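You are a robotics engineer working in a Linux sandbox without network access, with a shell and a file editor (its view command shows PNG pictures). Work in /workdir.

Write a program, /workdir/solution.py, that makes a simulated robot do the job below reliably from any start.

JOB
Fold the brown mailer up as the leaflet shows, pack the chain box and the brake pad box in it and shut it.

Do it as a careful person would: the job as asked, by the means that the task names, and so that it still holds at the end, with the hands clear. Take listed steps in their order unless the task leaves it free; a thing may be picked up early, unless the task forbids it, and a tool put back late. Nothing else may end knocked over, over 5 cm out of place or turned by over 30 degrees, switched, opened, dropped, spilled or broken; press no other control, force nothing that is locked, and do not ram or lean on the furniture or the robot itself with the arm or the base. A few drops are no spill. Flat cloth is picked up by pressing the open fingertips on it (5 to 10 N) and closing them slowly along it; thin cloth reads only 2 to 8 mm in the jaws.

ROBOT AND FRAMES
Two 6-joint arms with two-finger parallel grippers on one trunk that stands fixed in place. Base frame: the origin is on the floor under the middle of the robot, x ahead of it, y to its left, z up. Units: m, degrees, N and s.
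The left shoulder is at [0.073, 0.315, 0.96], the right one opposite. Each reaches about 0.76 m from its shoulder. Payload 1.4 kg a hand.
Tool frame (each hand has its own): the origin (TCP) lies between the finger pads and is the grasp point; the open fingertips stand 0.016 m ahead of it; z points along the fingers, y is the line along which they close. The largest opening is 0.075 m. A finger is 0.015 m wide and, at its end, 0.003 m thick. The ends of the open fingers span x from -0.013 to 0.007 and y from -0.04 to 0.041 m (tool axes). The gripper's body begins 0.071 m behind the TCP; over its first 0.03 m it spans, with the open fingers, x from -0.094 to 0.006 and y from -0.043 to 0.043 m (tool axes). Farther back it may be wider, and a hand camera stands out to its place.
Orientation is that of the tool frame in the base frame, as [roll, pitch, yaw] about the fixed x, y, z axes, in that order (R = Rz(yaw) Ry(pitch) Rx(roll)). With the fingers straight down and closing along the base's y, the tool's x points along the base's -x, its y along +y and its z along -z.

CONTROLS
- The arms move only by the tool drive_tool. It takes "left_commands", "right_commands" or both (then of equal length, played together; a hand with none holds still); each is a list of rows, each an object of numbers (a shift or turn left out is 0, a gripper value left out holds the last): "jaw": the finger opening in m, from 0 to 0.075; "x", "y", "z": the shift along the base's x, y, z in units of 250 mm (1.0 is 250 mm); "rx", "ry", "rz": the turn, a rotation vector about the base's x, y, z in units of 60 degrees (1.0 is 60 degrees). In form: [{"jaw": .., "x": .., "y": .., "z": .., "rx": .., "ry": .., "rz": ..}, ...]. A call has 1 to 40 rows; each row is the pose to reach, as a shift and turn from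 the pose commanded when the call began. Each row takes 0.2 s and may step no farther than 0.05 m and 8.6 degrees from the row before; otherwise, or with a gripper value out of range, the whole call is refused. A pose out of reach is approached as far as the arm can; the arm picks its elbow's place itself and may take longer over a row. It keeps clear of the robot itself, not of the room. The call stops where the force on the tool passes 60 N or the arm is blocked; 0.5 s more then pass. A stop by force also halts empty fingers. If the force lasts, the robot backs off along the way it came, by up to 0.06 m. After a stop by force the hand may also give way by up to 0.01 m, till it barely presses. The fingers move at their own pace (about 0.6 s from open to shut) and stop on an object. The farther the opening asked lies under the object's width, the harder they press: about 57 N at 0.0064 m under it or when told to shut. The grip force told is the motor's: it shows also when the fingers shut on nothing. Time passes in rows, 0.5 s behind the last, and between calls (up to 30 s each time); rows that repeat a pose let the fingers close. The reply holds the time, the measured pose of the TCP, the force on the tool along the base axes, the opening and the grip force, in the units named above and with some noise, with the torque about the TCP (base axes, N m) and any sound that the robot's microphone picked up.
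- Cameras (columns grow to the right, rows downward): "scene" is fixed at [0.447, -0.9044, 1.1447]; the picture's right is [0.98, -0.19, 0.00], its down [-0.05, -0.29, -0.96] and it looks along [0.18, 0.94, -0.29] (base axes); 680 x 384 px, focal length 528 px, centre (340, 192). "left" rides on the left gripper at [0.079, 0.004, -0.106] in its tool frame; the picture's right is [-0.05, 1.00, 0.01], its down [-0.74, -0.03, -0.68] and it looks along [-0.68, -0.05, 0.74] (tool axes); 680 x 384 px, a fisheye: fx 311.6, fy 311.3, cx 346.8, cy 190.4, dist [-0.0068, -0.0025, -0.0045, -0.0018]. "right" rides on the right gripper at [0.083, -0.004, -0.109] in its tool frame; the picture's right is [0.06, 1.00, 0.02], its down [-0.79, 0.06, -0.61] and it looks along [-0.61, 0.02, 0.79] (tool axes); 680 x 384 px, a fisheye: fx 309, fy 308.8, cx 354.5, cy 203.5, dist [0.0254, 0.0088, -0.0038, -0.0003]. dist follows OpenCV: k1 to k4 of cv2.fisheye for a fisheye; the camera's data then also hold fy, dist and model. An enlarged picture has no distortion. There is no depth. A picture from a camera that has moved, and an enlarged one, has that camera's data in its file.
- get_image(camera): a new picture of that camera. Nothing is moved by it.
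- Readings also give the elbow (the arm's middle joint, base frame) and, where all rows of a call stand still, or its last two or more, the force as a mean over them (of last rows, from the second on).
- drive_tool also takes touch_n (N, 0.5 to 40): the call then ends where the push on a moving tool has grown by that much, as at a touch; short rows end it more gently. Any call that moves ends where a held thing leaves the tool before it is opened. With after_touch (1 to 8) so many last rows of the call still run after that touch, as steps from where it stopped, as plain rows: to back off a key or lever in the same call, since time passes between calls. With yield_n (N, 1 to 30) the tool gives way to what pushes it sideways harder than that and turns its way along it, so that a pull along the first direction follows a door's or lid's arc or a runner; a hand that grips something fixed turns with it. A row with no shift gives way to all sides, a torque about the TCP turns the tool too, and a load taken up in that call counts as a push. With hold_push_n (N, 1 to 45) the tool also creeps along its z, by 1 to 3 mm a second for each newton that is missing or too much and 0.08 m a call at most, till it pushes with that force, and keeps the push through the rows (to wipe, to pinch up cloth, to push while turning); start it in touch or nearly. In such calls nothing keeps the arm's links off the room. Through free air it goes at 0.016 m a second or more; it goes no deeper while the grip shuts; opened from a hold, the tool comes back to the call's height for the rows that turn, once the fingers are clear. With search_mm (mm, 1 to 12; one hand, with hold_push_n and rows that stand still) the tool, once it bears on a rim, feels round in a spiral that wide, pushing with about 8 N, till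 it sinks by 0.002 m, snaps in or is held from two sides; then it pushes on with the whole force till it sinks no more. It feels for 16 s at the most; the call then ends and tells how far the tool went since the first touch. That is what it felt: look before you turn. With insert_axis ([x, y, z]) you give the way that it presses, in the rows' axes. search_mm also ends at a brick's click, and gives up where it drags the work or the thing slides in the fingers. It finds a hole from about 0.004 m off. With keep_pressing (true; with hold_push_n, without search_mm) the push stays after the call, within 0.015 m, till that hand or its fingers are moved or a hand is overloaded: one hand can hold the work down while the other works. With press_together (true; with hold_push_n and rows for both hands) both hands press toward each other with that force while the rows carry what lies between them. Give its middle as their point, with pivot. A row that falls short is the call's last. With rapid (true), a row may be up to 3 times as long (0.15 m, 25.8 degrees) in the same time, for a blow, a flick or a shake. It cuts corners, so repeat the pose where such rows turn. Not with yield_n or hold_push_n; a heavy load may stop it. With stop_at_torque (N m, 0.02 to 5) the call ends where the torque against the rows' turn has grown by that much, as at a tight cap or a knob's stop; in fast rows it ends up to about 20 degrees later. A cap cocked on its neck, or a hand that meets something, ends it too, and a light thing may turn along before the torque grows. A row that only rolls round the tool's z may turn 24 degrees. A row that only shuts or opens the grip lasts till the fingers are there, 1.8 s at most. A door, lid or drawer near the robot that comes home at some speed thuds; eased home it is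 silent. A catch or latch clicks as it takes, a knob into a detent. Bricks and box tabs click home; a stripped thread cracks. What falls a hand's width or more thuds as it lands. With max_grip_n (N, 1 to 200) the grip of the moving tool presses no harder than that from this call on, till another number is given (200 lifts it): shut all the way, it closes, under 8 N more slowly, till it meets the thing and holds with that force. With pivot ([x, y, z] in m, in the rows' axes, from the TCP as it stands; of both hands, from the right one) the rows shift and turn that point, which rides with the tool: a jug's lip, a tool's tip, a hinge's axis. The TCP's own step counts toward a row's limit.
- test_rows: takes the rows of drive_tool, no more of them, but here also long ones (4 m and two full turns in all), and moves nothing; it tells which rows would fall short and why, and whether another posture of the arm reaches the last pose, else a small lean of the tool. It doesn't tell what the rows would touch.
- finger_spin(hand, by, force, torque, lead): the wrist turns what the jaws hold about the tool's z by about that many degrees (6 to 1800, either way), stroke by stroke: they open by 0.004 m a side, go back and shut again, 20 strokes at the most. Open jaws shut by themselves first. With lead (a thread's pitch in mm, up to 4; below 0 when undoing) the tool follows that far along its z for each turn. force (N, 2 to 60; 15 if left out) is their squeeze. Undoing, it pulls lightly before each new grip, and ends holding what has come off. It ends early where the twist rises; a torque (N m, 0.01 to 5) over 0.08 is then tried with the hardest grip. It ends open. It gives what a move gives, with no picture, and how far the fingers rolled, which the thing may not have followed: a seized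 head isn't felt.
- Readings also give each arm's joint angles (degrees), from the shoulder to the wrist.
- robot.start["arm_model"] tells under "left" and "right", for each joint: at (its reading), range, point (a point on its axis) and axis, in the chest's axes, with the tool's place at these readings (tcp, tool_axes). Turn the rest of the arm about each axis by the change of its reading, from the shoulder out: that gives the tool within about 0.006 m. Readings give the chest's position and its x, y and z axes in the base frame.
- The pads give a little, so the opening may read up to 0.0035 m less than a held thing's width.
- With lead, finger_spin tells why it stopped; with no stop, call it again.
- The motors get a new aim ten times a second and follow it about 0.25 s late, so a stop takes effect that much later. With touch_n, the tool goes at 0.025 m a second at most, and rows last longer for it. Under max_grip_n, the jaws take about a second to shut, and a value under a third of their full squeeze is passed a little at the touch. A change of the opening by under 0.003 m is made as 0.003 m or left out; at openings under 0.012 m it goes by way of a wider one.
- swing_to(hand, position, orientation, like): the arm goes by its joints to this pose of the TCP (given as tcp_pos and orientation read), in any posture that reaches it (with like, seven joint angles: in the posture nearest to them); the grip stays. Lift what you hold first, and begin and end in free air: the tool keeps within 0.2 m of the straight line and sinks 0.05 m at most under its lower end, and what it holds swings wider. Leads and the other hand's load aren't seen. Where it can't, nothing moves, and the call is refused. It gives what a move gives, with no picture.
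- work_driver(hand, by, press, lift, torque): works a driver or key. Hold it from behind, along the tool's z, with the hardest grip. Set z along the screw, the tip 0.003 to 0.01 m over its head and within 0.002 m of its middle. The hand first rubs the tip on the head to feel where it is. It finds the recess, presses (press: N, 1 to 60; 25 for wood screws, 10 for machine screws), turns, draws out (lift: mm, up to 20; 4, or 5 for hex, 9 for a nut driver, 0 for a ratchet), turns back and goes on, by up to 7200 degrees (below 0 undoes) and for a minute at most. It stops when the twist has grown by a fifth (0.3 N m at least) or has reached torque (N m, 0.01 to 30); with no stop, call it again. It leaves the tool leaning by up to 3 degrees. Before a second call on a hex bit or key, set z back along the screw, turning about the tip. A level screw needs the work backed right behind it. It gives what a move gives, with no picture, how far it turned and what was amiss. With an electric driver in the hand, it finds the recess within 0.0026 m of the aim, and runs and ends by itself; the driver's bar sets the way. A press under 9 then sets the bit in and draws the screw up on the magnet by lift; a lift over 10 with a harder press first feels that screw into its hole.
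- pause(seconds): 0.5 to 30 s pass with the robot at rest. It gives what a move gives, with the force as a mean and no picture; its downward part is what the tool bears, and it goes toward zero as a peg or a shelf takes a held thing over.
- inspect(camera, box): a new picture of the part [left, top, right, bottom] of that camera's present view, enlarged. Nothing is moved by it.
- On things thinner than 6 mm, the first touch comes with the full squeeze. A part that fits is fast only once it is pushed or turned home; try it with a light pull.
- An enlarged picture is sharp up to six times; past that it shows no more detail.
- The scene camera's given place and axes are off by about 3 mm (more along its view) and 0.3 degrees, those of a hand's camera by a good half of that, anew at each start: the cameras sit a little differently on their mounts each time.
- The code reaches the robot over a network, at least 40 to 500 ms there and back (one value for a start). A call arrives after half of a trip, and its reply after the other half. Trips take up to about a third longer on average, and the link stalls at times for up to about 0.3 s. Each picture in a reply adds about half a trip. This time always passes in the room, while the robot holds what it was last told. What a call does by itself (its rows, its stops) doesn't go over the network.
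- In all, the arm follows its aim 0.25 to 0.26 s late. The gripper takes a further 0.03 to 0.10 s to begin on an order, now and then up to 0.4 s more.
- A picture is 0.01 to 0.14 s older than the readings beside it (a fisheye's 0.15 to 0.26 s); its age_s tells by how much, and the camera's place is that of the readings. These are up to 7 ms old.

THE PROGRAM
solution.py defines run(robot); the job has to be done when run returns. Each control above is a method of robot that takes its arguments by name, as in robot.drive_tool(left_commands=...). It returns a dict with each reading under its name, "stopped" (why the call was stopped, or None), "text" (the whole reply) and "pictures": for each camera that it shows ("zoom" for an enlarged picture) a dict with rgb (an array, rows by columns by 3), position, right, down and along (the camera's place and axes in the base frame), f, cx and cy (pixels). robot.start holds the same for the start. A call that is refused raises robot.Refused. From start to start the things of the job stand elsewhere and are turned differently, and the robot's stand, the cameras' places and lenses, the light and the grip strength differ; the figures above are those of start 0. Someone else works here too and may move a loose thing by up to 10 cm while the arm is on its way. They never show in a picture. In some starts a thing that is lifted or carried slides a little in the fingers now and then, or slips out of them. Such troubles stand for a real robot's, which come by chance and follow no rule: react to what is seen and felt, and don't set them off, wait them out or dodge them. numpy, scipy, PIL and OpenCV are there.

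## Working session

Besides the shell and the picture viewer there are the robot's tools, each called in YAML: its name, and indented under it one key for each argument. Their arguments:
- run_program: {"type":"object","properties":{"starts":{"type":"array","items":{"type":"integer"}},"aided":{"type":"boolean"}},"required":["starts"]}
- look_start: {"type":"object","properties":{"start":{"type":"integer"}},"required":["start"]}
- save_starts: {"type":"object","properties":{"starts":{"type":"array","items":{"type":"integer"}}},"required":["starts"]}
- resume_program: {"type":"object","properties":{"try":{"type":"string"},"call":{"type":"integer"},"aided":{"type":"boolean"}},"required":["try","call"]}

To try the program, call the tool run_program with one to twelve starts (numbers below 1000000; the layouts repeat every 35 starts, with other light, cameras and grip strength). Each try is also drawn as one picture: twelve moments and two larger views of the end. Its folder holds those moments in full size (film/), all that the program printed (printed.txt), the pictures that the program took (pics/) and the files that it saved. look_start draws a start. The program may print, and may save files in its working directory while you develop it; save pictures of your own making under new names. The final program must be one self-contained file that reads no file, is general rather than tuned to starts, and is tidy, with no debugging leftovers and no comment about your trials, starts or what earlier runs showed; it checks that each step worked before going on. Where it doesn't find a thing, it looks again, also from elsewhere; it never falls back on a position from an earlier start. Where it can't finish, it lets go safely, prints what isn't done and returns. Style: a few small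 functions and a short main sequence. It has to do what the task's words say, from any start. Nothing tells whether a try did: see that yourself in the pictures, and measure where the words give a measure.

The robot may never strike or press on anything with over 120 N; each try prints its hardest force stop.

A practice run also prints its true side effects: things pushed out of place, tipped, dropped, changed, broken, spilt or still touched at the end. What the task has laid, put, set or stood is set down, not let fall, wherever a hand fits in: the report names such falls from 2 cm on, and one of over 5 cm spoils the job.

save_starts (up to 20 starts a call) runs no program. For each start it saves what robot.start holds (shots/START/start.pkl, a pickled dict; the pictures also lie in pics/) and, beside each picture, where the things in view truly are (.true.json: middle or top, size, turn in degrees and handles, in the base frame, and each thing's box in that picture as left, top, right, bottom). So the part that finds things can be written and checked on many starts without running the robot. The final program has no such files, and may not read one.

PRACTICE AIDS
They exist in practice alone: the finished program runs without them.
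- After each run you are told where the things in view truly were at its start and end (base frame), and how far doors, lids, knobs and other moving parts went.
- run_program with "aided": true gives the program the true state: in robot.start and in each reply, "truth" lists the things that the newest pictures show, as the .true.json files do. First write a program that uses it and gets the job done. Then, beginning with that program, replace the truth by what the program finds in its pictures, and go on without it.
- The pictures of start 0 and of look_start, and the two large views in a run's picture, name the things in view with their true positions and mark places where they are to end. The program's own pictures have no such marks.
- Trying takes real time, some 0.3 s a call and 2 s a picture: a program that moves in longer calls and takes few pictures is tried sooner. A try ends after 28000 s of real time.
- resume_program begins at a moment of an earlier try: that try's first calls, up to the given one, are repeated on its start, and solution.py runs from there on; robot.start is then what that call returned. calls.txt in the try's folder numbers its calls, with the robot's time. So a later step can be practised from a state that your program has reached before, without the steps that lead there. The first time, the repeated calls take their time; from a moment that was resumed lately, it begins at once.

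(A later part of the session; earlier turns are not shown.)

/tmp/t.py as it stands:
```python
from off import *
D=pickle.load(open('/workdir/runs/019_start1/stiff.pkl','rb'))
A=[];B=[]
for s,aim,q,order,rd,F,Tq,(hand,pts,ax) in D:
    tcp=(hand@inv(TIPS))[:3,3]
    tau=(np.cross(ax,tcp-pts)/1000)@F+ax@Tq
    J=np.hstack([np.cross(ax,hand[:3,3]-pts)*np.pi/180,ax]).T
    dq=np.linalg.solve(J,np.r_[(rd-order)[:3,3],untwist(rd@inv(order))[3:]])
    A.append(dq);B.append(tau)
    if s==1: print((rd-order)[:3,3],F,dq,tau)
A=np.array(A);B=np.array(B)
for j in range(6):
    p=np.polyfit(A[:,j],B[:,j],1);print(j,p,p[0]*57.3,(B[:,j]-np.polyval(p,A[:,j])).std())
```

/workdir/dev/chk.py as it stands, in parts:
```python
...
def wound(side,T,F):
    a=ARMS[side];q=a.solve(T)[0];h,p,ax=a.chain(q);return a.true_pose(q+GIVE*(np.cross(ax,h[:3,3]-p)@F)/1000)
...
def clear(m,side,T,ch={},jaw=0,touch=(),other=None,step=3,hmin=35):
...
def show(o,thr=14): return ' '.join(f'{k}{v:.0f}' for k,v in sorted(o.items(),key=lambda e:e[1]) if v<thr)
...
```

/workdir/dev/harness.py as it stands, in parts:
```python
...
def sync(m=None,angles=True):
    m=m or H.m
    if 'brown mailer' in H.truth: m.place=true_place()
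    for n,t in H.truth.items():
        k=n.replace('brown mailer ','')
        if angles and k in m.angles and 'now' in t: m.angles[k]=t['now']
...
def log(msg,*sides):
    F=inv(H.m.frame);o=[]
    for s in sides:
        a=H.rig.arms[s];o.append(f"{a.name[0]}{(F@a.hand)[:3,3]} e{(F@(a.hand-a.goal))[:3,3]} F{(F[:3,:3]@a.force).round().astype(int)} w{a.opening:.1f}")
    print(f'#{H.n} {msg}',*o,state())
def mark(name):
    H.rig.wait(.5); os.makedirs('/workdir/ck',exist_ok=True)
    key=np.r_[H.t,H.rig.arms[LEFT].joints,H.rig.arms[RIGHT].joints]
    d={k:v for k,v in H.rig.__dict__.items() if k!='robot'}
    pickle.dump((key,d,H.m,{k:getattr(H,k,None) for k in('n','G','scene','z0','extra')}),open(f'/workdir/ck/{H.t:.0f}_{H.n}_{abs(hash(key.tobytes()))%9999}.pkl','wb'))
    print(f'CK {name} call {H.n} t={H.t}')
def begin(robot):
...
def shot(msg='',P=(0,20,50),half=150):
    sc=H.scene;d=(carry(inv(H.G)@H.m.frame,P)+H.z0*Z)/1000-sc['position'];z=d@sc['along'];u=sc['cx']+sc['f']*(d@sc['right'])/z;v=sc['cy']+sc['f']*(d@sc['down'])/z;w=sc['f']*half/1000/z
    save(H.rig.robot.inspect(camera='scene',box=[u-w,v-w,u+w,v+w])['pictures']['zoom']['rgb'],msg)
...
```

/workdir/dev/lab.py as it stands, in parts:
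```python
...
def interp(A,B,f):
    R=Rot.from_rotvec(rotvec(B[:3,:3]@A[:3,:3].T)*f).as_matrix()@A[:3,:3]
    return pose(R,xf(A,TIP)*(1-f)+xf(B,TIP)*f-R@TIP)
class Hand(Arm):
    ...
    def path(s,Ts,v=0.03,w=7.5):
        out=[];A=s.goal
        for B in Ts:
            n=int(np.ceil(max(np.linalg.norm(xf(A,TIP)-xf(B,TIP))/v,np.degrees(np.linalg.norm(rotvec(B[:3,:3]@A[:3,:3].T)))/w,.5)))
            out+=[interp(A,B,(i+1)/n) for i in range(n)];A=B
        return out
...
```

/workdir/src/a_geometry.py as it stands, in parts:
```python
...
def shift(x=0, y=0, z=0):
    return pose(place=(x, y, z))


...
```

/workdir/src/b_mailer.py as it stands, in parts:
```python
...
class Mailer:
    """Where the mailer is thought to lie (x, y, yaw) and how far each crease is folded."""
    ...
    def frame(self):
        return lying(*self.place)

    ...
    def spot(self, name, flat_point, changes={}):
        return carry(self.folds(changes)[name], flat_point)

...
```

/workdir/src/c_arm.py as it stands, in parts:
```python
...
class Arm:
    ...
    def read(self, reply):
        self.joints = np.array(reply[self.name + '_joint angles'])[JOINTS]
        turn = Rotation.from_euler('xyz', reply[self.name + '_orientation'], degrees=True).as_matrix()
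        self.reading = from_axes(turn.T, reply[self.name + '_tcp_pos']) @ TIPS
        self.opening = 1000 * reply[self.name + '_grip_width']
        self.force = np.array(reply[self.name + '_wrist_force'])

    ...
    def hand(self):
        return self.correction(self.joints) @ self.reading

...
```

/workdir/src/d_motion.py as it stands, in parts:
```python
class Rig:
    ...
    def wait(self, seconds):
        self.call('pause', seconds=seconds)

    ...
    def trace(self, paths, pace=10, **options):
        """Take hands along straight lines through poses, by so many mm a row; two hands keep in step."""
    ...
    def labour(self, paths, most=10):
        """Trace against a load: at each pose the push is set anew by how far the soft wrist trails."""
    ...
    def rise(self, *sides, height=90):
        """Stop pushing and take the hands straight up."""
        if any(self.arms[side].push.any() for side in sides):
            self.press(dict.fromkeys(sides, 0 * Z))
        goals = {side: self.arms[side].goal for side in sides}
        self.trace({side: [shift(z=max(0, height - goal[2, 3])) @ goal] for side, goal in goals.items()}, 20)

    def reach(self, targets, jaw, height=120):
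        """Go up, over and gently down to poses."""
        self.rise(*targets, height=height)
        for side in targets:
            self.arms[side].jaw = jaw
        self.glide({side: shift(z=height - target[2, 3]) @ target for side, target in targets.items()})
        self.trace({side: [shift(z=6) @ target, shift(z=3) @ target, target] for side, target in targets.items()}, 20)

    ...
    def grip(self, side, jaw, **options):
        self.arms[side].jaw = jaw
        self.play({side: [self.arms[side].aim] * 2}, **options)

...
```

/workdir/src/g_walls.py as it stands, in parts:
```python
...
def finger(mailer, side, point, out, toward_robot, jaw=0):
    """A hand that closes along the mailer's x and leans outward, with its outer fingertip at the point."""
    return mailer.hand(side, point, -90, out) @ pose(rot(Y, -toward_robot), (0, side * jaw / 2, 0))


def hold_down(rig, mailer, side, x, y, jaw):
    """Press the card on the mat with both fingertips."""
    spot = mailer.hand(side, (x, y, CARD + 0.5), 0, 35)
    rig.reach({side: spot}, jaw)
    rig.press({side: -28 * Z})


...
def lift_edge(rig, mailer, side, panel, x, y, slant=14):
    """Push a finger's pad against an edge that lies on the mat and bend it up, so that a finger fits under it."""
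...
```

```bash
cd /workdir; cat dev/harness.py dev/dry.py dev/chk.py dev/sheet.py dev/off.py; cat dev/t.py
```

```text
import sys,pickle,time,glob,os,copy
sys.path.insert(0,'/workdir/dev');import build;build.load(globals())
np.set_printoptions(precision=1,suppress=True,linewidth=220)
SHORT=lambda n:''.join(w[0] for w in n.replace('brown mailer ','').split())
class H: old={}
def autotrace(name,r):
    if not getattr(H,'m',None) or not hasattr(H,'G'): return
    fr=sys._getframe(2);st=[]
    while fr:
        n=fr.f_code.co_name
        if n not in('call','play','g','<lambda>','<module>','_run_code','_run_module_as_main','run'): st.append(n)
        fr=fr.f_back
    old=H.old;ch=[]
    new={SHORT(n):t['now'] for n,t in H.truth.items() if 'now' in t}
    if 'brown mailer' in H.truth:
        p=true_place();new['tilt']=H.truth['brown mailer'].get('tilt',0)
        if abs(p-old.get('M',0)).max()>1.6: old['M']=p;ch.append(f'M{p.round().astype(int)}')
    for k,v in new.items():
        if abs(v-old.get(k,0))>1.5: old[k]=v;ch.append(f'{k}={v:.0f}')
    F=inv(H.m.frame);hs=[]
    if 'left_joint angles' in r:
        for a in H.rig.arms.values():
            a.read(r);P=(F@a.hand)[:3,3]
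            if norm(np.r_[P,a.opening]-old.get(a.name,0))>1:
                old[a.name]=np.r_[P,a.opening];hs.append(f"{a.name[0].upper()}{P.round().astype(int)} e{(F@(a.hand-a.goal))[:3,3].round().astype(int)} p{(F[:3,:3]@a.load).round().astype(int)} w{a.opening:.0f}")
    with open('trace.txt','a') as f: f.write(re.sub(r' +',' ',f"#{H.n} {'/'.join(st[::-1][-3:])} {' '.join(hs)} | {' '.join(ch)}\n").replace('[ ','[').replace(' p[0 0 0]',''))
class Proxy:
    def __init__(s,robot): s._r=robot; s.start=robot.start; s.Refused=robot.Refused; H.n=0; H.last=robot.start; H.truth={}; H.shots=0;s.note(robot.start)
    def note(s,r):
        if 'time_s' in r: H.t=r['time_s']
        H.truth={t['name']:t for t in r.get('truth',[])}
    def __getattr__(s,name):
        f=getattr(s._r,name)
        def g(**kw):
            r=f(**kw); H.n+=1; H.last=r; s.note(r); autotrace(name,r)
            if name in('drive_tool','pause','swing_to'):
                extra=[l for l in r['text'].split('\n') if not l.startswith(('left_','right_','chest','time_s','left joints','right joints')) and l.strip()]
                if extra: print(f'  >>#{H.n}',' | '.join(extra)[:260])
            return r
        return g
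_look=Rig.look
def look(self,side):
    v=_look(self,side)
    m=getattr(H,'m',None)
    pickle.dump(dict(pic=v.picture,camera=v.camera,reading=v.reading,side=side,truth=H.truth,G=getattr(H,'G',None),place=m and m.place,angles=m and dict(m.angles),hands={k:(a.hand,a.opening,a.joints) for k,a in self.arms.items()},tag=getattr(H,'tag','')),open(f'v{H.n:04d}.pkl','wb'))
    v.n=H.n
    return v
Rig.look=look
def tpose(t): return lying(*1000*np.array(t['centre'][:2]),t['yaw'])
def flat(T): return np.r_[T[:2,3],bearing(T[:,0])]
def true_place(name='brown mailer'):
    return flat(H.G@tpose(H.truth[name]))
def sync(m=None,angles=True):
    m=m or H.m
    if 'brown mailer' in H.truth: m.place=true_place()
    for n,t in H.truth.items():
        k=n.replace('brown mailer ','')
        if angles and k in m.angles and 'now' in t: m.angles[k]=t['now']
def state():
    out=''
    if 'brown mailer' in H.truth: out=f"M{flat(inv(H.m.frame)@lying(*true_place()))}"+(f" tilt{H.truth['brown mailer']['tilt']}" if H.truth['brown mailer'].get('tilt') else '')
    return out+' '+' '.join(f"{SHORT(n)}={t['now']:.0f}" for n,t in sorted(H.truth.items()) if abs(t.get('now',0))>.5)
def log(msg,*sides):
    F=inv(H.m.frame);o=[]
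    for s in sides:
        a=H.rig.arms[s];o.append(f"{a.name[0]}{(F@a.hand)[:3,3]} e{(F@(a.hand-a.goal))[:3,3]} F{(F[:3,:3]@a.force).round().astype(int)} w{a.opening:.1f}")
    print(f'#{H.n} {msg}',*o,state())
def mark(name):
    H.rig.wait(.5); os.makedirs('/workdir/ck',exist_ok=True)
    key=np.r_[H.t,H.rig.arms[LEFT].joints,H.rig.arms[RIGHT].joints]
    d={k:v for k,v in H.rig.__dict__.items() if k!='robot'}
    pickle.dump((key,d,H.m,{k:getattr(H,k,None) for k in('n','G','scene','z0','extra')}),open(f'/workdir/ck/{H.t:.0f}_{H.n}_{abs(hash(key.tobytes()))%9999}.pkl','wb'))
    print(f'CK {name} call {H.n} t={H.t}')
def begin(robot):
    p=Proxy(robot)
    if robot.start['time_s']>1:
        rig=Rig.__new__(Rig);rig.robot=p;H.rig=rig
        key=np.r_[H.t,np.array(robot.start['left_joint angles'])[JOINTS],np.array(robot.start['right_joint angles'])[JOINTS]]
        C=[pickle.load(open(f,'rb')) for f in glob.glob('/workdir/ck/*.pkl') if abs(float(os.path.basename(f).split('_')[0])-H.t)<20]
        k,d,H.m,h=min(C,key=lambda c:norm(c[0]-key));print('resume mismatch',norm(k-key).round(2))
        rig.__dict__.update(d)
        for a,b in h.items(): setattr(H,a,b)
        for a in rig.arms.values():
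            if not hasattr(a,'push'): a.push=a.load=np.zeros(3)
        return rig,H.m
    rig=H.rig=Rig(p);H.scene={k:v for k,v in robot.start['pictures']['scene'].items() if k!='rgb'};H.m=None
    m,sights=survey(rig);H.m=m;H.sights=sights;H.G=np.eye(4);H.z0=740
    if 'brown mailer' in H.truth: H.G=m.frame@inv(tpose(H.truth['brown mailer']));H.z0=1000*H.truth['brown mailer']['foot_top_z'][0]
    E=np.array([(m.frame@c@inv(v.arm.mount)-v.placed(v.arm.errors)@inv(v.arm.mount))[:3,3] for v,c,w in sights])
    print('survey',len(sights),m.place,'res',E.std(0).round(2).tolist(),'G',flat(H.G),'cpu',round(time.process_time()))
    return rig,m
def save(im,msg=''):
    im=np.ascontiguousarray(im[...,::-1]).astype('uint8'); cv2.putText(im,f'{H.shots} {msg}',(5,20),0,.6,(0,255,255),2); cv2.imwrite(f's{H.shots:03d}.png',im); H.shots+=1
def shot(msg='',P=(0,20,50),half=150):
    sc=H.scene;d=(carry(inv(H.G)@H.m.frame,P)+H.z0*Z)/1000-sc['position'];z=d@sc['along'];u=sc['cx']+sc['f']*(d@sc['right'])/z;v=sc['cy']+sc['f']*(d@sc['down'])/z;w=sc['f']*half/1000/z
    save(H.rig.robot.inspect(camera='scene',box=[u-w,v-w,u+w,v+w])['pictures']['zoom']['rgb'],msg)
def peek(side,msg=''): save(H.rig.look(side).picture['rgb'],msg)
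import re
def row_to(side,T):
    arm=H.rig.arms[side];q,mg=arm.solve(T,arm.aim);tcp=arm.chain(q)[0]@inv(TIPS);b=arm.order@inv(TIPS)
    return dict(zip(('x','y','z','rx','ry','rz','jaw'),map(float,(*(tcp-b)[:3,3]/250,*untwist(tcp@inv(b))[3:]/60,min(arm.jaw,75)/1000))))
def probe(side,T):
    t=H.rig.robot.test_rows(**{H.rig.arms[side].name+'_commands':[row_to(side,T)]})['text']
    k=re.search(r'short by ([\d.]+) m',t)
    return (1000*float(k.group(1)) if k else 0),t
"""python dry.py CALL : dry-run solution.py from the newest checkpoint with that call number (kinematics only)"""
import sys,os;os.chdir('/tmp');sys.path.insert(0,'/workdir/dev')
import chk,harness as h
from harness import *
f=max(glob.glob(f'/workdir/ck/*_{sys.argv[1]}_*.pkl'),key=os.path.getmtime);k,d,H.m,hh=pickle.load(open(f,'rb'))
rig=H.rig=Rig.__new__(Rig);rig.__dict__.update(d);H.n=hh['n'];H.truth={};H.extra=hh['extra']
if len(sys.argv)>2: H.m.place=np.array(eval(sys.argv[2]),float)
seen={}
def where():
    fr=sys._getframe(2);st=[]
    while fr:
        if fr.f_code.co_name not in('play','<module>','<lambda>'): st.append(f'{fr.f_code.co_name}:{fr.f_lineno}')
        fr=fr.f_back
    return '/'.join(st[::-1][:3])
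_step=Arm.step_to
def step_to(a,aim):
    _step(a,aim);a.joints=aim;a.reading=shift(*.8*a.load)@a.chain(aim)[0];a.opening=max(a.jaw,getattr(H,'held',0))
    T=a.correction(aim)@a.order;P=carry(T,chk.BODY[::3]);o=rig.arms[-a.side]
    vals={'platform':np.maximum(P[:,0]-172,P[:,2]-118).min()-8,'mat':carry(a.goal,np.vstack([chk.hand_pts(a.jaw),chk.BODY[::3]]))[:,2].min()-6,'arms':chk.gap(T,o.correction(o.aim)@o.order)-50 if norm(T[:3,3]-o.goal[:3,3])<330 else 99,
          'J3':aim[2]-60,'limit':min((aim-a.range[:,0]).min(),(a.range[:,1]-aim).min())-8}
    for n,v in vals.items():
        if v<0: key=(where(),a.name,n);seen[key]=min(v,seen.get(key,0))
Arm.step_to=step_to
def call(s,*a,**k): H.n+=1;return dict(stopped=None,text='')
Rig.call=call
h.begin=lambda r:(rig,H.m)
for n in('shot','mark','peek','sync','log'): setattr(h,n,lambda *a,**k:None)
g={};exec(compile(open('/workdir/solution.py').read(),'solution.py','exec'),g)
try: g['run'](None)
finally:
    for k,v in seen.items(): print(*k,round(v))
    print('calls',H.n)
from off import *
np.set_printoptions(precision=0)
SHORT=lambda n:''.join(w[0] for w in n.split()) if n!='floor' else 'fl'
s0=pickle.load(open('/workdir/shots/0/start.pkl','rb'));ARMS={k:Arm(s0,k) for k in (LEFT,RIGHT)}
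def box(P,lo,hi):
    d=np.maximum(np.stack(lo,-1)-P,P-np.stack(hi,-1));return norm(np.maximum(d,0),axis=-1)+np.minimum(d.max(-1),0)
def hand_sdf(P,jaw):
    """P in tip frame; returns dict part->distance"""
    x,y,h=P[:,0],abs(P[:,1]),-P[:,2];Q=np.c_[x,y,h];o=np.ones(len(P))
    t=np.interp(h,[0,28,66,80],[2.5,6.7,21,21]);x0=np.interp(h,[0,62,75],[-5.5,-56,-89]);x1=np.interp(h,[0,80],[5.5,11])
    D={'fing':box(Q,[x0,o*jaw/2,0*o],[x1,jaw/2+t,80*o]),'body':box(Q,[-95.5,-50,80],[5,43,115])}
    d=np.c_[np.hypot(x+45.5,y)-31,abs(h-170)-55];D['wrist']=norm(np.maximum(d,0),axis=1)+np.minimum(d.max(1),0)
    D['cam']=np.minimum(box(Q,[-20,-9,128],[85,6,140]),norm(Q-(88,0,132),axis=1)-24)
    return D
_g=np.stack(np.meshgrid(np.arange(-230,231,3.),np.arange(-120,280,3.)),-1).reshape(-1,2)
PTS={}
for n,p in PANELS.items():
    e=np.vstack([a+r*np.linspace(0,1,40)[:,None] for a,r,_ in zip(*sides_of(p[3]))]);q=np.vstack([_g[outside(p[3],_g)<0],e]);PTS[n]=np.c_[q,np.full(len(q),1.5)]
def hand_pts(jaw): return np.array([(x,y*sg,-h) for sg in(1,-1) for x,y,h in[(11,jaw/2+21,66),(-56,jaw/2+21,62),(-89,jaw/2+21,75),(-95,43,80),(5,43,80),(88,20,132),(110,0,132),(88,0,110),(-45,31,220),(-76,0,220)]])
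def check(m,side,T,ch={},jaw=0,label='',thr=10):
    q,mg=ARMS[side].solve(T);F=m.folds(ch);o=[]
    for n,P in PTS.items():
        Q=carry(inv(T)@m.frame@F[n],P);D=hand_sdf(Q,jaw);k=min(D,key=lambda k:D[k].min());d=D[k].min()-1.5
        if d<thr: o.append(f'{SHORT(n)}:{k}{d:.0f}'+(f'@{-Q[D[k].argmin(),2]:.0f}' if k=='fing' else ''))
    low=carry(T,hand_pts(jaw));pts=ARMS[side].chain(q)[1]
    print(f'{label:8s} m{mg:4.0f} q{q} low{low[:,2].min():4.0f} j4z{pts[3,2]-740:4.0f} x{low[:,0].min():4.0f}',*o)
_c=np.stack(np.meshgrid(np.arange(-100,116,5.),np.arange(-55,56,5.),-np.arange(78,230,5.)),-1).reshape(-1,3)
_D=hand_sdf(_c,0);BODY=_c[np.minimum(np.minimum(_D['body'],_D['wrist']),_D['cam'])<1]
def wound(side,T,F):
    a=ARMS[side];q=a.solve(T)[0];h,p,ax=a.chain(q);return a.true_pose(q+GIVE*(np.cross(ax,h[:3,3]-p)@F)/1000)
def gap(A,B):
    D=hand_sdf(carry(inv(A)@B,BODY),0);return min(D[k].min() for k in('body','wrist','cam'))
def cyl(P,a,b,r):
    u=(b-a)/norm(b-a);t=(P-(a+b)/2)@u;d=np.c_[norm(P-(a+b)/2-t[:,None]*u,axis=1)-r,abs(t)-norm(b-a)/2];return norm(np.maximum(d,0),axis=1)+np.minimum(d.max(1),0)
def arm_sdf(side,T,q,W,jaw):
    a=ARMS[side];h,p,ax=a.chain(q+a.slack(q,a.errors));p=carry(T@inv(h),p);c=carry(T,(-45.5,0,-182.3));u=(p[4]-c)/norm(p[4]-c)
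    D=hand_sdf(carry(inv(T),W),jaw);D['j5']=cyl(W,c+30*u,c+100*u,32);D['fore']=np.minimum(cyl(W,p[2],p[3],38),norm(W-p[3],axis=1)-45)
    return D,c+85*u
def clear(m,side,T,ch={},jaw=0,touch=(),other=None,step=3,hmin=35):
    q,mg=ARMS[side].solve(T);F=m.folds(ch);o={'lim':mg,'J3':q[2]-55}
    names=np.concatenate([[n]*len(P[::step]) for n,P in PTS.items()]);W=np.vstack([carry(m.frame@F[n],P[::step]) for n,P in PTS.items()])
    D,j5=arm_sdf(side,T,q,W,jaw);h=-carry(inv(T),W)[:,2]
    D['fing']=np.where(np.isin(names,touch)&(h<hmin),99,D['fing']+8*np.isin(names,touch))
    for k,d in D.items(): o[SHORT(names[d.argmin()])+':'+k]=d.min()-1.5
    P=carry(T,np.vstack([hand_pts(jaw),BODY[::11]]));o['mat']=min(P[:,2].min(),j5[2]-35);o['plat']=np.maximum(P[:,0]-172,P[:,2]-118).min()
    if other is not None: o['arms']=gap(T,other)-45
    return o
def show(o,thr=14): return ' '.join(f'{k}{v:.0f}' for k,v in sorted(o.items(),key=lambda e:e[1]) if v<thr)
def best(m,side,make,grid,ch={},jaw=0,touch=(),other=None,top=4,label='',**kw):
    R=[]
    for g in grid:
        T=make(*g)
        if ARMS[side].solve(T)[1]<3: continue
        o=clear(m,side,T,ch,jaw,touch,other,**kw);R.append((min(o.values()),g,o))
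    R.sort(key=lambda r:-r[0]);print(label,' | '.join(f"{g} {v:.0f} {show(o,v+3)}" for v,g,o in R[:top]))
BODY=BODY[::3]
import sys,glob,cv2,numpy as np,os
d=sys.argv[1] if len(sys.argv)>1 and sys.argv[1]!='-' else sorted(glob.glob('/workdir/runs/*'))[-1]
fs=sorted(glob.glob(d+'/s[0-9]*.png'))
if len(sys.argv)>2: fs=[fs[i] for i in eval('np.r_['+sys.argv[2]+']') if i<len(fs)]
ims=[cv2.imread(f) for f in fs]
c=2 if len(ims)<=4 else 3
if len(ims)>6: ims=[cv2.resize(i,None,fx=.75,fy=.75,interpolation=cv2.INTER_AREA) for i in ims]
if len(ims)>12: c=4
while len(ims)%c: ims.append(ims[0]*0)
cv2.imwrite('/tmp/s.png',np.vstack([np.hstack(ims[i:i+c]) for i in range(0,len(ims),c)])); print(d,len(fs))
import sys,pickle,time,glob,os;sys.path.insert(0,'/workdir/dev');import build;build.load(globals())
np.set_printoptions(precision=2,suppress=True,linewidth=220)
def load_views(run,arms=None,pat='v*'):
    st=int(run.split('start')[1])
    if arms is None:
        s=pickle.load(open(f'/workdir/shots/{st%35}/start.pkl','rb'));arms={k:Arm(s,k) for k in (LEFT,RIGHT)}
    V=[]
    for f in sorted(glob.glob(f'/workdir/runs/{run}/{pat}.pkl')):
        d=pickle.load(open(f,'rb'));a=arms[d['side']];p=d['pic'];a.joints=d['hands'][d['side']][2]
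        a.reading=d.get('reading',from_axes([p['right'],p['down'],p['along']],p['position'])@inv(a.mount))
        v=View(p,a);v.d=d;v.n=int(os.path.basename(f)[1:5]);V.append(v)
    return arms,V
def sheet(ims,c=2,k=1,f='/tmp/s.png'):
    ims=[np.ascontiguousarray(i).astype('uint8') for i in ims]
    while len(ims)%c: ims.append(ims[0]*0)
    im=np.vstack([np.hstack(ims[i:i+c]) for i in range(0,len(ims),c)])[...,::-1]
    cv2.imwrite(f,cv2.resize(im,None,fx=k,fy=k,interpolation=cv2.INTER_AREA))
def dots(im,u,col=(255,0,0),r=1):
    im=np.ascontiguousarray(im).copy()
    for p in u:
        if abs(p).max()<3000: cv2.circle(im,tuple(np.round(p).astype(int).tolist()),r,col,-1)
    return im
from chk import *
from itertools import product
m=Mailer((405,0,-90));m.angles.update({BACK:86,FRONT:86,WING[1]:25});ear=BACK_EAR
R=[]
for g in product((-90,-70,-45,-20,0,20),(40,48,56),(-60,-45,-30,-15,0,10)):
  v=[]
  for angle in (-15,35,70,125):
    T=m.hand(1,m.spot(ear[1],(127,84,-6),{ear[1]:angle}),*g)
    o=clear(m,1,T,{ear[1]:max(0,angle)},0,[ear[1]]);v.append((min(o.values()),show(o,min(o.values())+.1)))
  R.append((min(v)[0],g,[x[1] for x in v]))
for r in sorted(R)[::-1][:8]: print(*r[1:])
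```

```bash
cd /workdir; ls runs/043_start1 runs/042_start1 | head -60; cut -d' ' -f1,3- runs/043_start1/trace.txt | head -70
```

```text
runs/042_start1:
calls.txt
film
film.png
pics
printed.txt
s000.png
s001.png
s002.png
s003.png
s004.png
solution.py
trace.txt

runs/043_start1:
calls.txt
film
film.png
pics
printed.txt
s000.png
s001.png
s002.png
solution.py
trace.txt
#164 L[-72 1 5] e[1 1 2] w24 R[162 127 79] e[0 1 0] w0 | M[392 -31 -88] rlw=24 fw=83 bw=80
#165 L[-73 0 120] e[0 0 0] w24 | 
#166 L[-70 -1 121] e[0 -1 1] w24 | 
#167 L[-68 0 5] e[2 0 1] w24 | 
#168 L[-77 -7 -6] e[-7 -7 -10] p[0 0 -28] w24 | 
#169 L[-78 -10 -6] e[-7 -8 -10] p[0 0 -28] w24 R[159 127 88] e[0 -1 -2] w0 | 
#170 R[153 78 89] e[0 0 -1] w0 | 
#171 R[153 77 28] e[0 -1 0] w0 | 
#172 R[124 78 28] e[1 0 0] w0 | 
#173 R[131 61 31] e[3 1 0] w0 | rbe=13 bw=85
#174 R[126 43 33] e[2 3 1] p[-1 0 0] w0 | rbe=36
#175 R[111 24 32] e[-3 -2 -1] p[-1 -1 0] w0 | rbe=64
#176 R[98 18 32] e[-1 -1 -1] p[-1 -1 0] w0 | rbe=82
#177 R[85 17 32] e[0 -1 -1] p[-1 0 0] w0 | rbe=98
#178 R[73 21 33] e[-1 -1 0] p[-1 0 0] w0 | rbe=117 bw=81
#179 | 
#180 | 
#181 R[170 41 33] e[0 1 1] w0 | rbe=67 bw=79
#182 R[170 38 91] e[0 -2 1] w0 | 
#183 R[154 -77 89] e[1 1 -1] w0 | 
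#184 R[154 -78 28] e[1 0 0] w0 | 
#185 R[124 -78 28] e[0 -1 0] w0 | 
#186 R[127 -60 31] e[-1 0 0] w0 | rfe=3
#187 R[125 -47 30] e[0 -7 -2] w0 | rfe=11 fw=95
#188 R[119 -33 29] e[5 -7 -4] p[0 1 0] w0 | M[395 -29 -86] rfe=15 lfe=-3 row=-2 rwt=2 fw=105
#189 L[-81 -9 -6] e[-10 -7 -10] p[0 0 -28] w24 R[106 -20 31] e[7 -1 -2] p[-1 3 1] w0 | M[402 -25 -82] fw=108
#190 L[-83 -8 -6] e[-12 -6 -10] p[0 0 -28] w23 R[83 -11 37] e[-2 7 4] p[-3 4 2] w0 | M[408 -21 -78] rfe=8 lfe=-5 fw=111
#191 R[68 -13 39] e[-5 9 6] p[-3 3 1] w0 | rfe=2 row=0
#192 | 
#193 | 
#194 R[170 -40 32] e[0 0 0] w0 | lfe=-1 fw=83
#195 | 
#196 L[-75 -11 -6] e[-13 -3 -10] p[0 0 -28] w23 R[168 -88 89] e[0 -1 -1] w0 | 
#197 R[208 0 89] e[0 0 -1] w40 | 
#198 R[207 0 4] e[-1 0 1] w40 | 
#199 | 
#200 R[201 -1 4] e[-3 -1 1] p[-6 0 -2] w41 | 
#201 R[163 -5 76] e[-20 -5 2] p[-6 0 -2] w40 | rwt=13
#202 R[138 -4 105] e[-21 -4 1] p[-6 0 -2] w40 | 
#203 R[166 -6 71] e[-21 -6 3] p[-6 0 -2] w40 | 
#204 R[187 -1 69] e[0 -1 1] w40 | 
#205 R[206 -2 65] e[1 -2 1] w40 | 
#206 R[227 -8 27] e[1 0 0] w40 | 
#207 R[195 -6 26] e[4 2 -2] w40 | rwt=17
#208 R[182 -9 61] e[0 -1 -1] p[-1 0 0] w40 | riw=10 rwt=36 row=3
#209 R[153 -10 97] e[-2 -2 2] p[-1 0 1] w40 | riw=-1 rwt=23 row=-0
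#210 R[117 -9 117] e[-1 -1 2] p[-1 0 0] w40 | 
#211 R[76 -7 122] e[0 1 0] p[-1 0 0] w40 | 
#212 | 
#213 | 
```

View /workdir/start0/pics/000_scene.png

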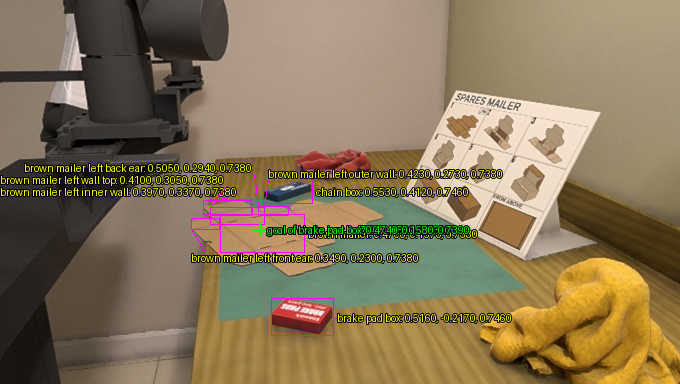

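```bash
cd /workdir; python dev/sheet.py - 0:3
```

```text
/workdir/runs/043_start1 3
```

View /tmp/s.png

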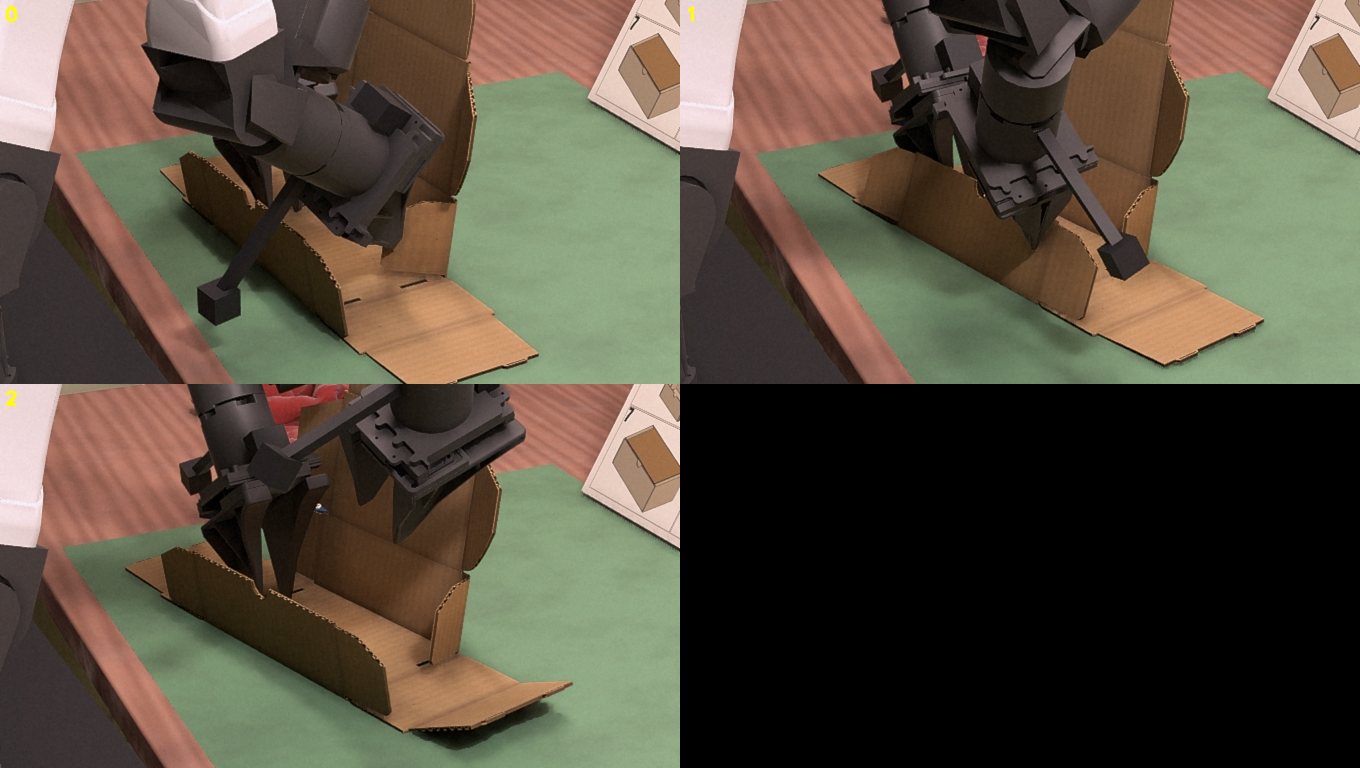

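```bash
cd /workdir; cat > src/h_sides.py <<'EOF'
def ear_pose(mailer, side, wall, ear, angle):
    way = PANELS[wall][2][1]
    flat_point = (129, way * np.interp(angle, (30, 100), (66, 84)), np.interp(angle, (0, 70), (-6, -4)))
    point = mailer.spot(ear[RIGHT], flat_point, {ear[RIGHT]: angle, wall: np.interp(angle, (0, 30), (80, 88))})
    if wall == BACK:
        return mailer.hand(side, point, -90, 55, np.interp(angle, (-15, 35, 125), (-10, -50, -70)))
    return mailer.hand(side, point, 0, 44, np.interp(angle, (0, 100), (-45, 0)))


def fold_ear(rig, mailer, side, wall, ear):
    at = lambda angle: ear_pose(mailer, side, wall, ear, angle)
    arc = [at(angle) for angle in (-15, 10, 35, 60, 85, 110, 130)]
    rig.reach({side: shift(*mailer.frame[:3, 0] * 30 * side) @ arc[0]}, 0, 90)
    rig.labour({side: arc}, 5)
    rig.wait(5)
    rig.arms[side].push = 0 * Z
    rig.trace({side: [at(105), at(85), at(50), shift(*mailer.frame[:3, 0] * 45 * side) @ at(35)]})
    log('ear')


def raise_side(rig, mailer, side):
    def at(outer, rolled, under, lean):
        point = mailer.spot(INNER[RIGHT], (203, -10, -under), {OUTER[RIGHT]: outer, RIM[RIGHT]: rolled / 2, INNER[RIGHT]: rolled / 2})
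        return finger(mailer, side, point, lean, 22, -46)

    lift_edge(rig, mailer, side, OUTER, 223.4, 0)
    log('lifted')
    arc = [at(*stage) for stage in ((10, 0, 10, 45), (30, 0, 10, 45), (50, 0, 6, 45), (70, 10, 4, 40), (90, 20, 4, 25), (92, 60, 3, 10), (92, 95, 0, 0))]
    rig.arms[side].jaw = 46
    rig.trace({side: [shift(*mailer.frame[:3, 0] * 35 * side) @ arc[0]]})
    rig.labour({side: arc}, 6)
    shot()

EOF
cat > dev/t.py <<'EOF'
from chk import *
m=Mailer((392,-31,-88));m.angles.update({BACK:82,FRONT:85,WING[1]:25})
H=m.hand(LEFT,(70,0,3.5),0,35);H=wound(LEFT,H,-28*Z)
for wall,ear in((BACK,BACK_EAR),(FRONT,FRONT_EAR)):
  for a in (-15,10,35,60,85,110,130):
    print(wall,a,show(clear(m,1,ear_pose(m,1,wall,ear,a),{ear[1]:max(0,a)},0,[ear[1]],H)))
  m.angles[ear[1]]=68
EOF
cd dev; python t.py
```

```text
back wall -15 row:fing12
back wall 10 row:fing6
back wall 35 row:fing8
back wall 60 
back wall 85 rfe:fing14
back wall 110 rfe:fing11
back wall 130 fw:fing12
front wall -15 lim8
front wall 10 row:fing7 lim13
front wall 35 row:fing8
front wall 60 
front wall 85 
front wall 110 
front wall 130 
```

```bash
cd /workdir; cat >> src/h_sides.py <<'EOF'

def roll_in(rig, mailer, side):
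    def astride(jaw, z, x=96):
        return finger(mailer, side, (x, -10, z), 0, 22, jaw)

    rig.labour({side: [astride(46, z) for z in (55, 45, 35, 28)]}, 6)
    shot()
    rig.arms[side].push = 0 * Z
    for jaw in (38, 30, 22, 14):
        rig.arms[side].jaw = jaw
        rig.trace({side: [astride(jaw, 26)]})
        log('j', side)
    rig.grip(side, 0, max_grip_n=20)
    log('sq', side)
    shot()
    rig.trace({side: [astride(10, 26, 91)]})
    log('in', side)
    rig.trace({side: [astride(10, 26, 99)]})
    log('out', side)
    rig.trace({side: [astride(10, 26, 95)]})
    rig.grip(side, 24)
    rig.rise(side)
    log('end')
    shot()

EOF
cat > solution.py <<'EOF'
import sys;sys.path.insert(0,'/workdir/dev')
from harness import *
def run(robot):
    rig,m=begin(robot);L,R=rig.arms[LEFT],rig.arms[RIGHT];rig.talk=0
    sync(angles=False);hold_down(rig,m,LEFT,70,0,24)
    sync(angles=False);fold_ear(rig,m,RIGHT,BACK,BACK_EAR)
    sync(angles=False);fold_ear(rig,m,RIGHT,FRONT,FRONT_EAR)
    mark('ears')
    sync(angles=False);raise_side(rig,m,RIGHT)
    mark('raised')
    roll_in(rig,m,RIGHT)
    mark('rolled')
EOF
python dev/dry.py 163 "(392,-31,-88)"
```

```text
run:7/fold_ear:13/reach:95 right limit -2
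run:7/fold_ear:14/labour:62 right limit -1
run:9/raise_side:30/trace:57 right mat -4
run:9/raise_side:31/labour:62 right mat -4
calls 224
```

```bash
cd /workdir; python - <<'EOF'
s=open('src/h_sides.py').read()
a=s.index('def raise_side');b=s.index('def roll_in')
s=s[:a]+'''def raise_side(rig, mailer, side):
    def at(outer, rolled, under, lean, jaw=0):
        point = mailer.spot(INNER[RIGHT], (203, -10, -under), {OUTER[RIGHT]: outer, RIM[RIGHT]: rolled / 2, INNER[RIGHT]: rolled / 2})
        return finger(mailer, side, point, lean, 22, -jaw)

    lift_edge(rig, mailer, side, OUTER, 223.4, 0)
    log('lifted')
    arc = [at(*stage) for stage in ((8, 0, 10, 45), (30, 0, 10, 45), (50, 0, 6, 45), (70, 10, 4, 40), (90, 20, 4, 25), (92, 60, 3, 10), (92, 95, 0, 0))]
    rig.arms[side].jaw = 0
    rig.trace({side: [shift(*mailer.frame[:3, 0] * 35 * side) @ arc[0]]})
    rig.labour({side: arc}, 6)
    shot()
    rig.arms[side].jaw = 46
    rig.trace({side: [at(92, 95, 0, 0, 46)]}, 12)


'''+s[b:]
open('src/h_sides.py','w').write(s)
EOF
python dev/dry.py 163 "(392,-31,-88)"
```

```text
run:7/fold_ear:13/reach:95 right limit -2
run:7/fold_ear:14/labour:62 right limit -1
calls 225
```

resume_program:
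  try: "042_start1"
  call: 163
  aided: true

```text
start 1: the program ran to its end; ended at 454 s after 69 calls; force stops 0; side effects: wm box is still touched; picture: runs/044_start1/film.png
truly, at the start (base frame, m): brown mailer middle [0.404, -0.023, 0.743], turned -88.0 degrees; chain box middle [0.486, 0.253, 0.751], turned 136.0 degrees; brown mailer inside top [0.408, -0.022, 0.744], turned -88.0 degrees; brake pad box middle [0.362, -0.309, 0.75], turned 136.0 degrees; brown mailer left front ear middle [0.315, 0.088, 0.743], turned to -0.0 degrees (shut 90.0, open 0.0); brown mailer right front ear middle [0.324, -0.14, 0.743], turned to -0.0 degrees (shut 90.0, open 0.0); brown mailer right wall top middle [0.41, -0.182, 0.743], turned to 0.0 degrees (shut 90.0, open 0.0); brown mailer right inner wall middle [0.411, -0.217, 0.743], turned to 0.0 degrees (shut 90.0, open 0.0); brown mailer left outer wall middle [0.399, 0.102, 0.743], turned to -0.0 degrees (shut 90.0, open 0.0); brown mailer right outer wall middle [0.409, -0.147, 0.743], turned to -0.0 degrees (shut 90.0, open 0.0); brown mailer left wall top middle [0.398, 0.137, 0.743], turned to 0.0 degrees (shut 90.0, open 0.0); brown mailer front wall middle [0.319, -0.026, 0.743], turned to 0.0 degrees (shut 90.0, open 0.0); brown mailer left inner wall middle [0.396, 0.171, 0.743], turned to 0.0 degrees (shut 90.0, open 0.0); brown mailer left back ear middle [0.483, 0.094, 0.743], turned to 0.0 degrees (shut 90.0, open 0.0); brown mailer right back ear middle [0.492, -0.133, 0.743], turned to 0.0 degrees (shut 90.0, open 0.0); brown mailer back wall middle [0.489, -0.019, 0.743], turned to -0.0 degrees (shut 90.0, open 0.0)
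truly, at the end (base frame, m): brown mailer middle [0.401, -0.028, 0.743], turned -87.0 degrees; chain box middle [0.486, 0.253, 0.751], turned 136.0 degrees; brown mailer inside top [0.405, -0.028, 0.744], turned -87.0 degrees; brake pad box middle [0.362, -0.309, 0.75], turned 136.0 degrees; brown mailer right inner wall middle [0.407, -0.138, 0.815], turned to 62.0 degrees (shut 90.0, open 0.0); brown mailer left outer wall middle [0.393, 0.097, 0.743], turned to 0.1 degrees (shut 90.0, open 0.0); brown mailer left front ear middle [0.332, 0.082, 0.772], turned to -1.1 degrees (shut 90.0, open 0.0); brown mailer right front ear middle [0.367, -0.126, 0.778], turned to 74.9 degrees (shut 90.0, open 0.0); brown mailer right wall top middle [0.408, -0.163, 0.794], turned to 34.2 degrees (shut 90.0, open 0.0); brown mailer left back ear middle [0.457, 0.089, 0.772], turned to -1.1 degrees (shut 90.0, open 0.0); brown mailer left wall top middle [0.391, 0.131, 0.743], turned to -0.0 degrees (shut 90.0, open 0.0); brown mailer right outer wall middle [0.407, -0.142, 0.767], turned to 49.3 degrees (shut 90.0, open 0.0); brown mailer right back ear middle [0.447, -0.123, 0.778], turned to 73.0 degrees (shut 90.0, open 0.0); brown mailer right lid wing middle [0.483, -0.127, 0.857], turned to 24.5 degrees (shut 90.0, open 0.0); brown mailer front wall middle [0.339, -0.032, 0.773], turned to 76.2 degrees (shut 90.0, open 0.0); brown mailer back wall middle [0.463, -0.025, 0.773], turned to 73.7 degrees (shut 90.0, open 0.0)
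truly, parts that move: brown mailer left front ear turns from 90 (shut) to 0 (open) degrees: -0 at the start, -1.1 to -0 on the way, -1.1 at the end; brown mailer right front ear turns from 90 (shut) to 0 (open) degrees: -0 at the start, -1.1 to 127.6 on the way, 74.9 at the end; brown mailer right wall top turns from 90 (shut) to 0 (open) degrees: 0 at the start, 0 to 66.1 on the way, 34.2 at the end; brown mailer right inner wall turns from 90 (shut) to 0 (open) degrees: 0 at the start, -2 to 115.1 on the way, 62 at the end; brown mailer left outer wall turns from 90 (shut) to 0 (open) degrees: -0 at the start, -0 to 0.2 on the way, 0.1 at the end; brown mailer right outer wall turns from 90 (shut) to 0 (open) degrees: -0 at the start, -0 to 91.7 on the way, 49.3 at the end; brown mailer left wall top turns from 90 (shut) to 0 (open) degrees: 0 at the start, 0 to 0 on the way, -0 at the end; brown mailer front wall turns from 90 (shut) to 0 (open) degrees: 0 at the start, 0 to 85.4 on the way, 76.2 at the end
resume mismatch 0.0
#180 ear M[ 0.  0. -0.] bw=72 fw=83 lbe=-1 lfe=-1 rbe=70 rfe=-1
#192 ear M[0. 0. 1.] bw=72 fw=76 lbe=-1 lfe=-1 rbe=70 rfe=74
CK ears call 193 t=388.4
#200 edge r[139.2  -1.4 106.2] e[-19.6  -1.3   2.9] F[ 1  0 -2] w40.2 M[0. 0. 0.] bw=72 fw=76 lbe=-1 lfe=-1 rbe=70 rfe=74 rlw=24 rwt=5
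#203 lifted M[0. 0. 0.] bw=72 fw=76 lbe=-1 lfe=-1 rbe=70 rfe=74 riw=-2 rwt=5
CK raised call 214 t=435.6
#220 j r[50.4 -5.8 36. ] e[-26.6   4.2  10. ] F[-9 -6 22] w37.1 M[-5.9  1.3  0. ] bw=72 fw=76 lbe=-1 lfe=-1 rbe=89 rfe=89 riw=109 row=89 rwt=43
#221 j r[51.1 -2.3 36. ] e[-30.    7.8  10.1] F[-8 -5 17] w29.3 M[-5.9  1.3  0. ] bw=72 fw=76 lbe=-1 lfe=-1 rbe=89 rfe=89 riw=109 row=89 rwt=43
#222 j r[53.7 -1.8 35. ] e[-31.4   8.3   9.1] F[-7 -6 14] w21.5 M[-5.9  1.3  0. ] bw=73 fw=76 lbe=-1 lfe=-1 rbe=89 rfe=89 riw=109 rlw=24 row=89 rwt=43
#223 j r[57.7 -1.2 34.2] e[-31.4   8.8   8.2] F[-7 -2 11] w12.9 M[-5.9  1.3  0. ] bw=73 fw=76 lbe=-1 lfe=-1 rbe=89 rfe=89 riw=109 rlw=24 row=89 rwt=43
#224 sq r[62.9 -1.1 32.6] e[-26.1   9.    6.6] F[-5 -2  4] w0.0 M[-5.9  1.3  0. ] bw=73 fw=76 lbe=-1 lfe=-1 rbe=89 rfe=89 riw=108 rlw=24 row=89 rwt=43
#226 in r[62.7 -1.2 32.4] e[-23.3   8.9   6.4] F[-4 -2  6] w0.0 M[-5.9  1.3  0. ] bw=73 fw=76 lbe=-1 lfe=-1 rbe=89 rfe=89 riw=108 rlw=24 row=89 rwt=43
#227 out r[64.3 -1.3 32.2] e[-29.8   8.7   6.2] F[-9  0  4] w0.0 M[-5.9  1.3  0. ] bw=73 fw=76 lbe=-1 lfe=-1 rbe=89 rfe=89 riw=109 rlw=24 row=89 rwt=43
#230 end M[-0.9  1.1  0. ] bw=74 fw=76 lbe=-1 lfe=-1 rbe=73 rfe=75 riw=62 rlw=24 row=49 rwt=34
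CK rolled call 232 t=453.5
```

```bash
cd /workdir; cut -d' ' -f1,3- runs/044_start1/trace.txt | sed -n '8,58p'; python dev/sheet.py - 0:4
```

```text
#171 R[156 73 11] e[0 0 1] w0 | 
#172 R[126 73 10] e[0 0 -1] w0 | 
#173 R[132 59 13] e[2 4 0] w0 | rbe=12
#174 R[127 39 16] e[1 1 0] p[0 -1 0] w0 | rbe=37 bw=84
#175 R[113 21 21] e[-1 -3 -1] p[-1 -1 0] w0 | rbe=62 bw=83
#176 R[98 15 27] e[-1 -1 -2] p[-1 -1 0] w0 | rbe=82 bw=77
#177 R[81 16 33] e[-1 0 0] p[0 -1 1] w0 | rbe=102 bw=73
#178 R[68 23 34] e[-2 1 1] p[0 -1 1] w0 | rbe=120
#179 | 
#180 R[172 37 16] e[1 0 1] w0 | rbe=70
#181 R[172 35 91] e[1 -2 1] w0 | 
#182 R[157 -73 88] e[1 0 -2] w0 | 
#183 R[156 -73 11] e[1 0 0] w0 | 
#184 R[126 -73 11] e[1 1 1] w0 | 
#185 R[129 -57 13] e[0 -1 0] w0 | 
#186 R[127 -46 12] e[1 -8 -3] w0 | rfe=17 fw=85
#187 R[117 -15 26] e[2 9 4] p[0 2 1] w0 | rfe=64
#188 R[100 -16 29] e[1 0 0] p[-1 0 0] w0 | rfe=85
#189 R[81 -14 33] e[-1 2 1] p[-1 0 0] w0 | rfe=109 fw=79
#190 R[67 -21 33] e[-3 0 0] p[-1 0 0] w0 | rfe=128 fw=76
#191 | 
#192 R[171 -39 15] e[0 -1 0] w0 | rfe=74
#193 | 
#194 L[-78 -9 -6] e[-7 -8 -10] p[0 0 -28] w24 R[170 -40 90] e[0 0 0] w0 | 
#195 R[207 1 90] e[-1 1 0] w40 | 
#196 R[207 0 4] e[-1 0 1] w40 | 
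#197 | 
#198 R[202 -1 4] e[-1 -1 1] p[-6 0 -2] w41 | 
#199 R[174 0 75] e[-9 0 0] p[-6 0 -2] w40 | riw=15 rwt=24 row=15
#200 R[139 -1 106] e[-20 -1 3] p[-6 0 -2] w40 | rwt=5 row=0
#201 R[168 -4 71] e[-19 -4 3] p[-6 0 -2] w40 | riw=-2
#202 R[188 -1 69] e[0 -1 0] w40 | 
#203 R[207 -2 65] e[1 -2 0] w40 | 
#204 R[239 -12 5] e[1 -2 -1] w0 | 
#205 R[220 -11 1] e[16 -1 -4] w0 | 
#206 L[-83 -10 -7] e[-11 -9 -10] p[0 0 -28] w24 R[193 -7 49] e[-1 3 2] p[-3 0 1] w0 | M[393 -25 -87] riw=12 rwt=23 row=10
#207 R[164 -14 85] e[-6 -4 5] p[-4 0 1] w0 | riw=8 rwt=19 row=37
#208 R[126 -12 109] e[-3 -2 3] p[-3 0 0] w0 | row=60 rfe=79 bw=72 rbe=77
#209 R[79 -7 114] e[-4 3 3] p[-3 1 -1] w0 | rfe=88 row=85 rbe=87
#210 R[51 -9 95] e[-4 1 2] p[-3 0 -2] w0 | riw=14 rwt=37 rfe=96 row=92 rbe=96
#211 R[42 -9 68] e[-5 1 2] p[-2 0 -2] w0 | riw=32 rwt=60 rbe=98
#212 | 
#213 R[42 -6 70] e[-27 4 5] p[-2 0 -3] w46 | riw=36 rwt=66 rfe=87 row=82 rbe=86
#214 | 
#215 R[44 -6 62] e[-29 4 7] p[-2 0 -3] w46 | riw=85 rwt=37 row=85
#216 R[50 -8 50] e[-23 2 5] p[3 -1 -5] w45 | riw=115 rwt=33 rfe=89 row=90 rbe=89
#217 R[53 -12 42] e[-20 -2 7] p[5 -1 -4] w45 | riw=111 rwt=40
#218 R[52 -10 37] e[-21 0 9] p[5 0 -3] w45 | rwt=42
#219 | 
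#220 R[50 -6 36] e[-27 4 10] p[3 0 -2] w37 | riw=109
#221 R[51 -2 36] e[-30 8 10] p[1 0 -1] w29 | 
/workdir/runs/044_start1 4
```

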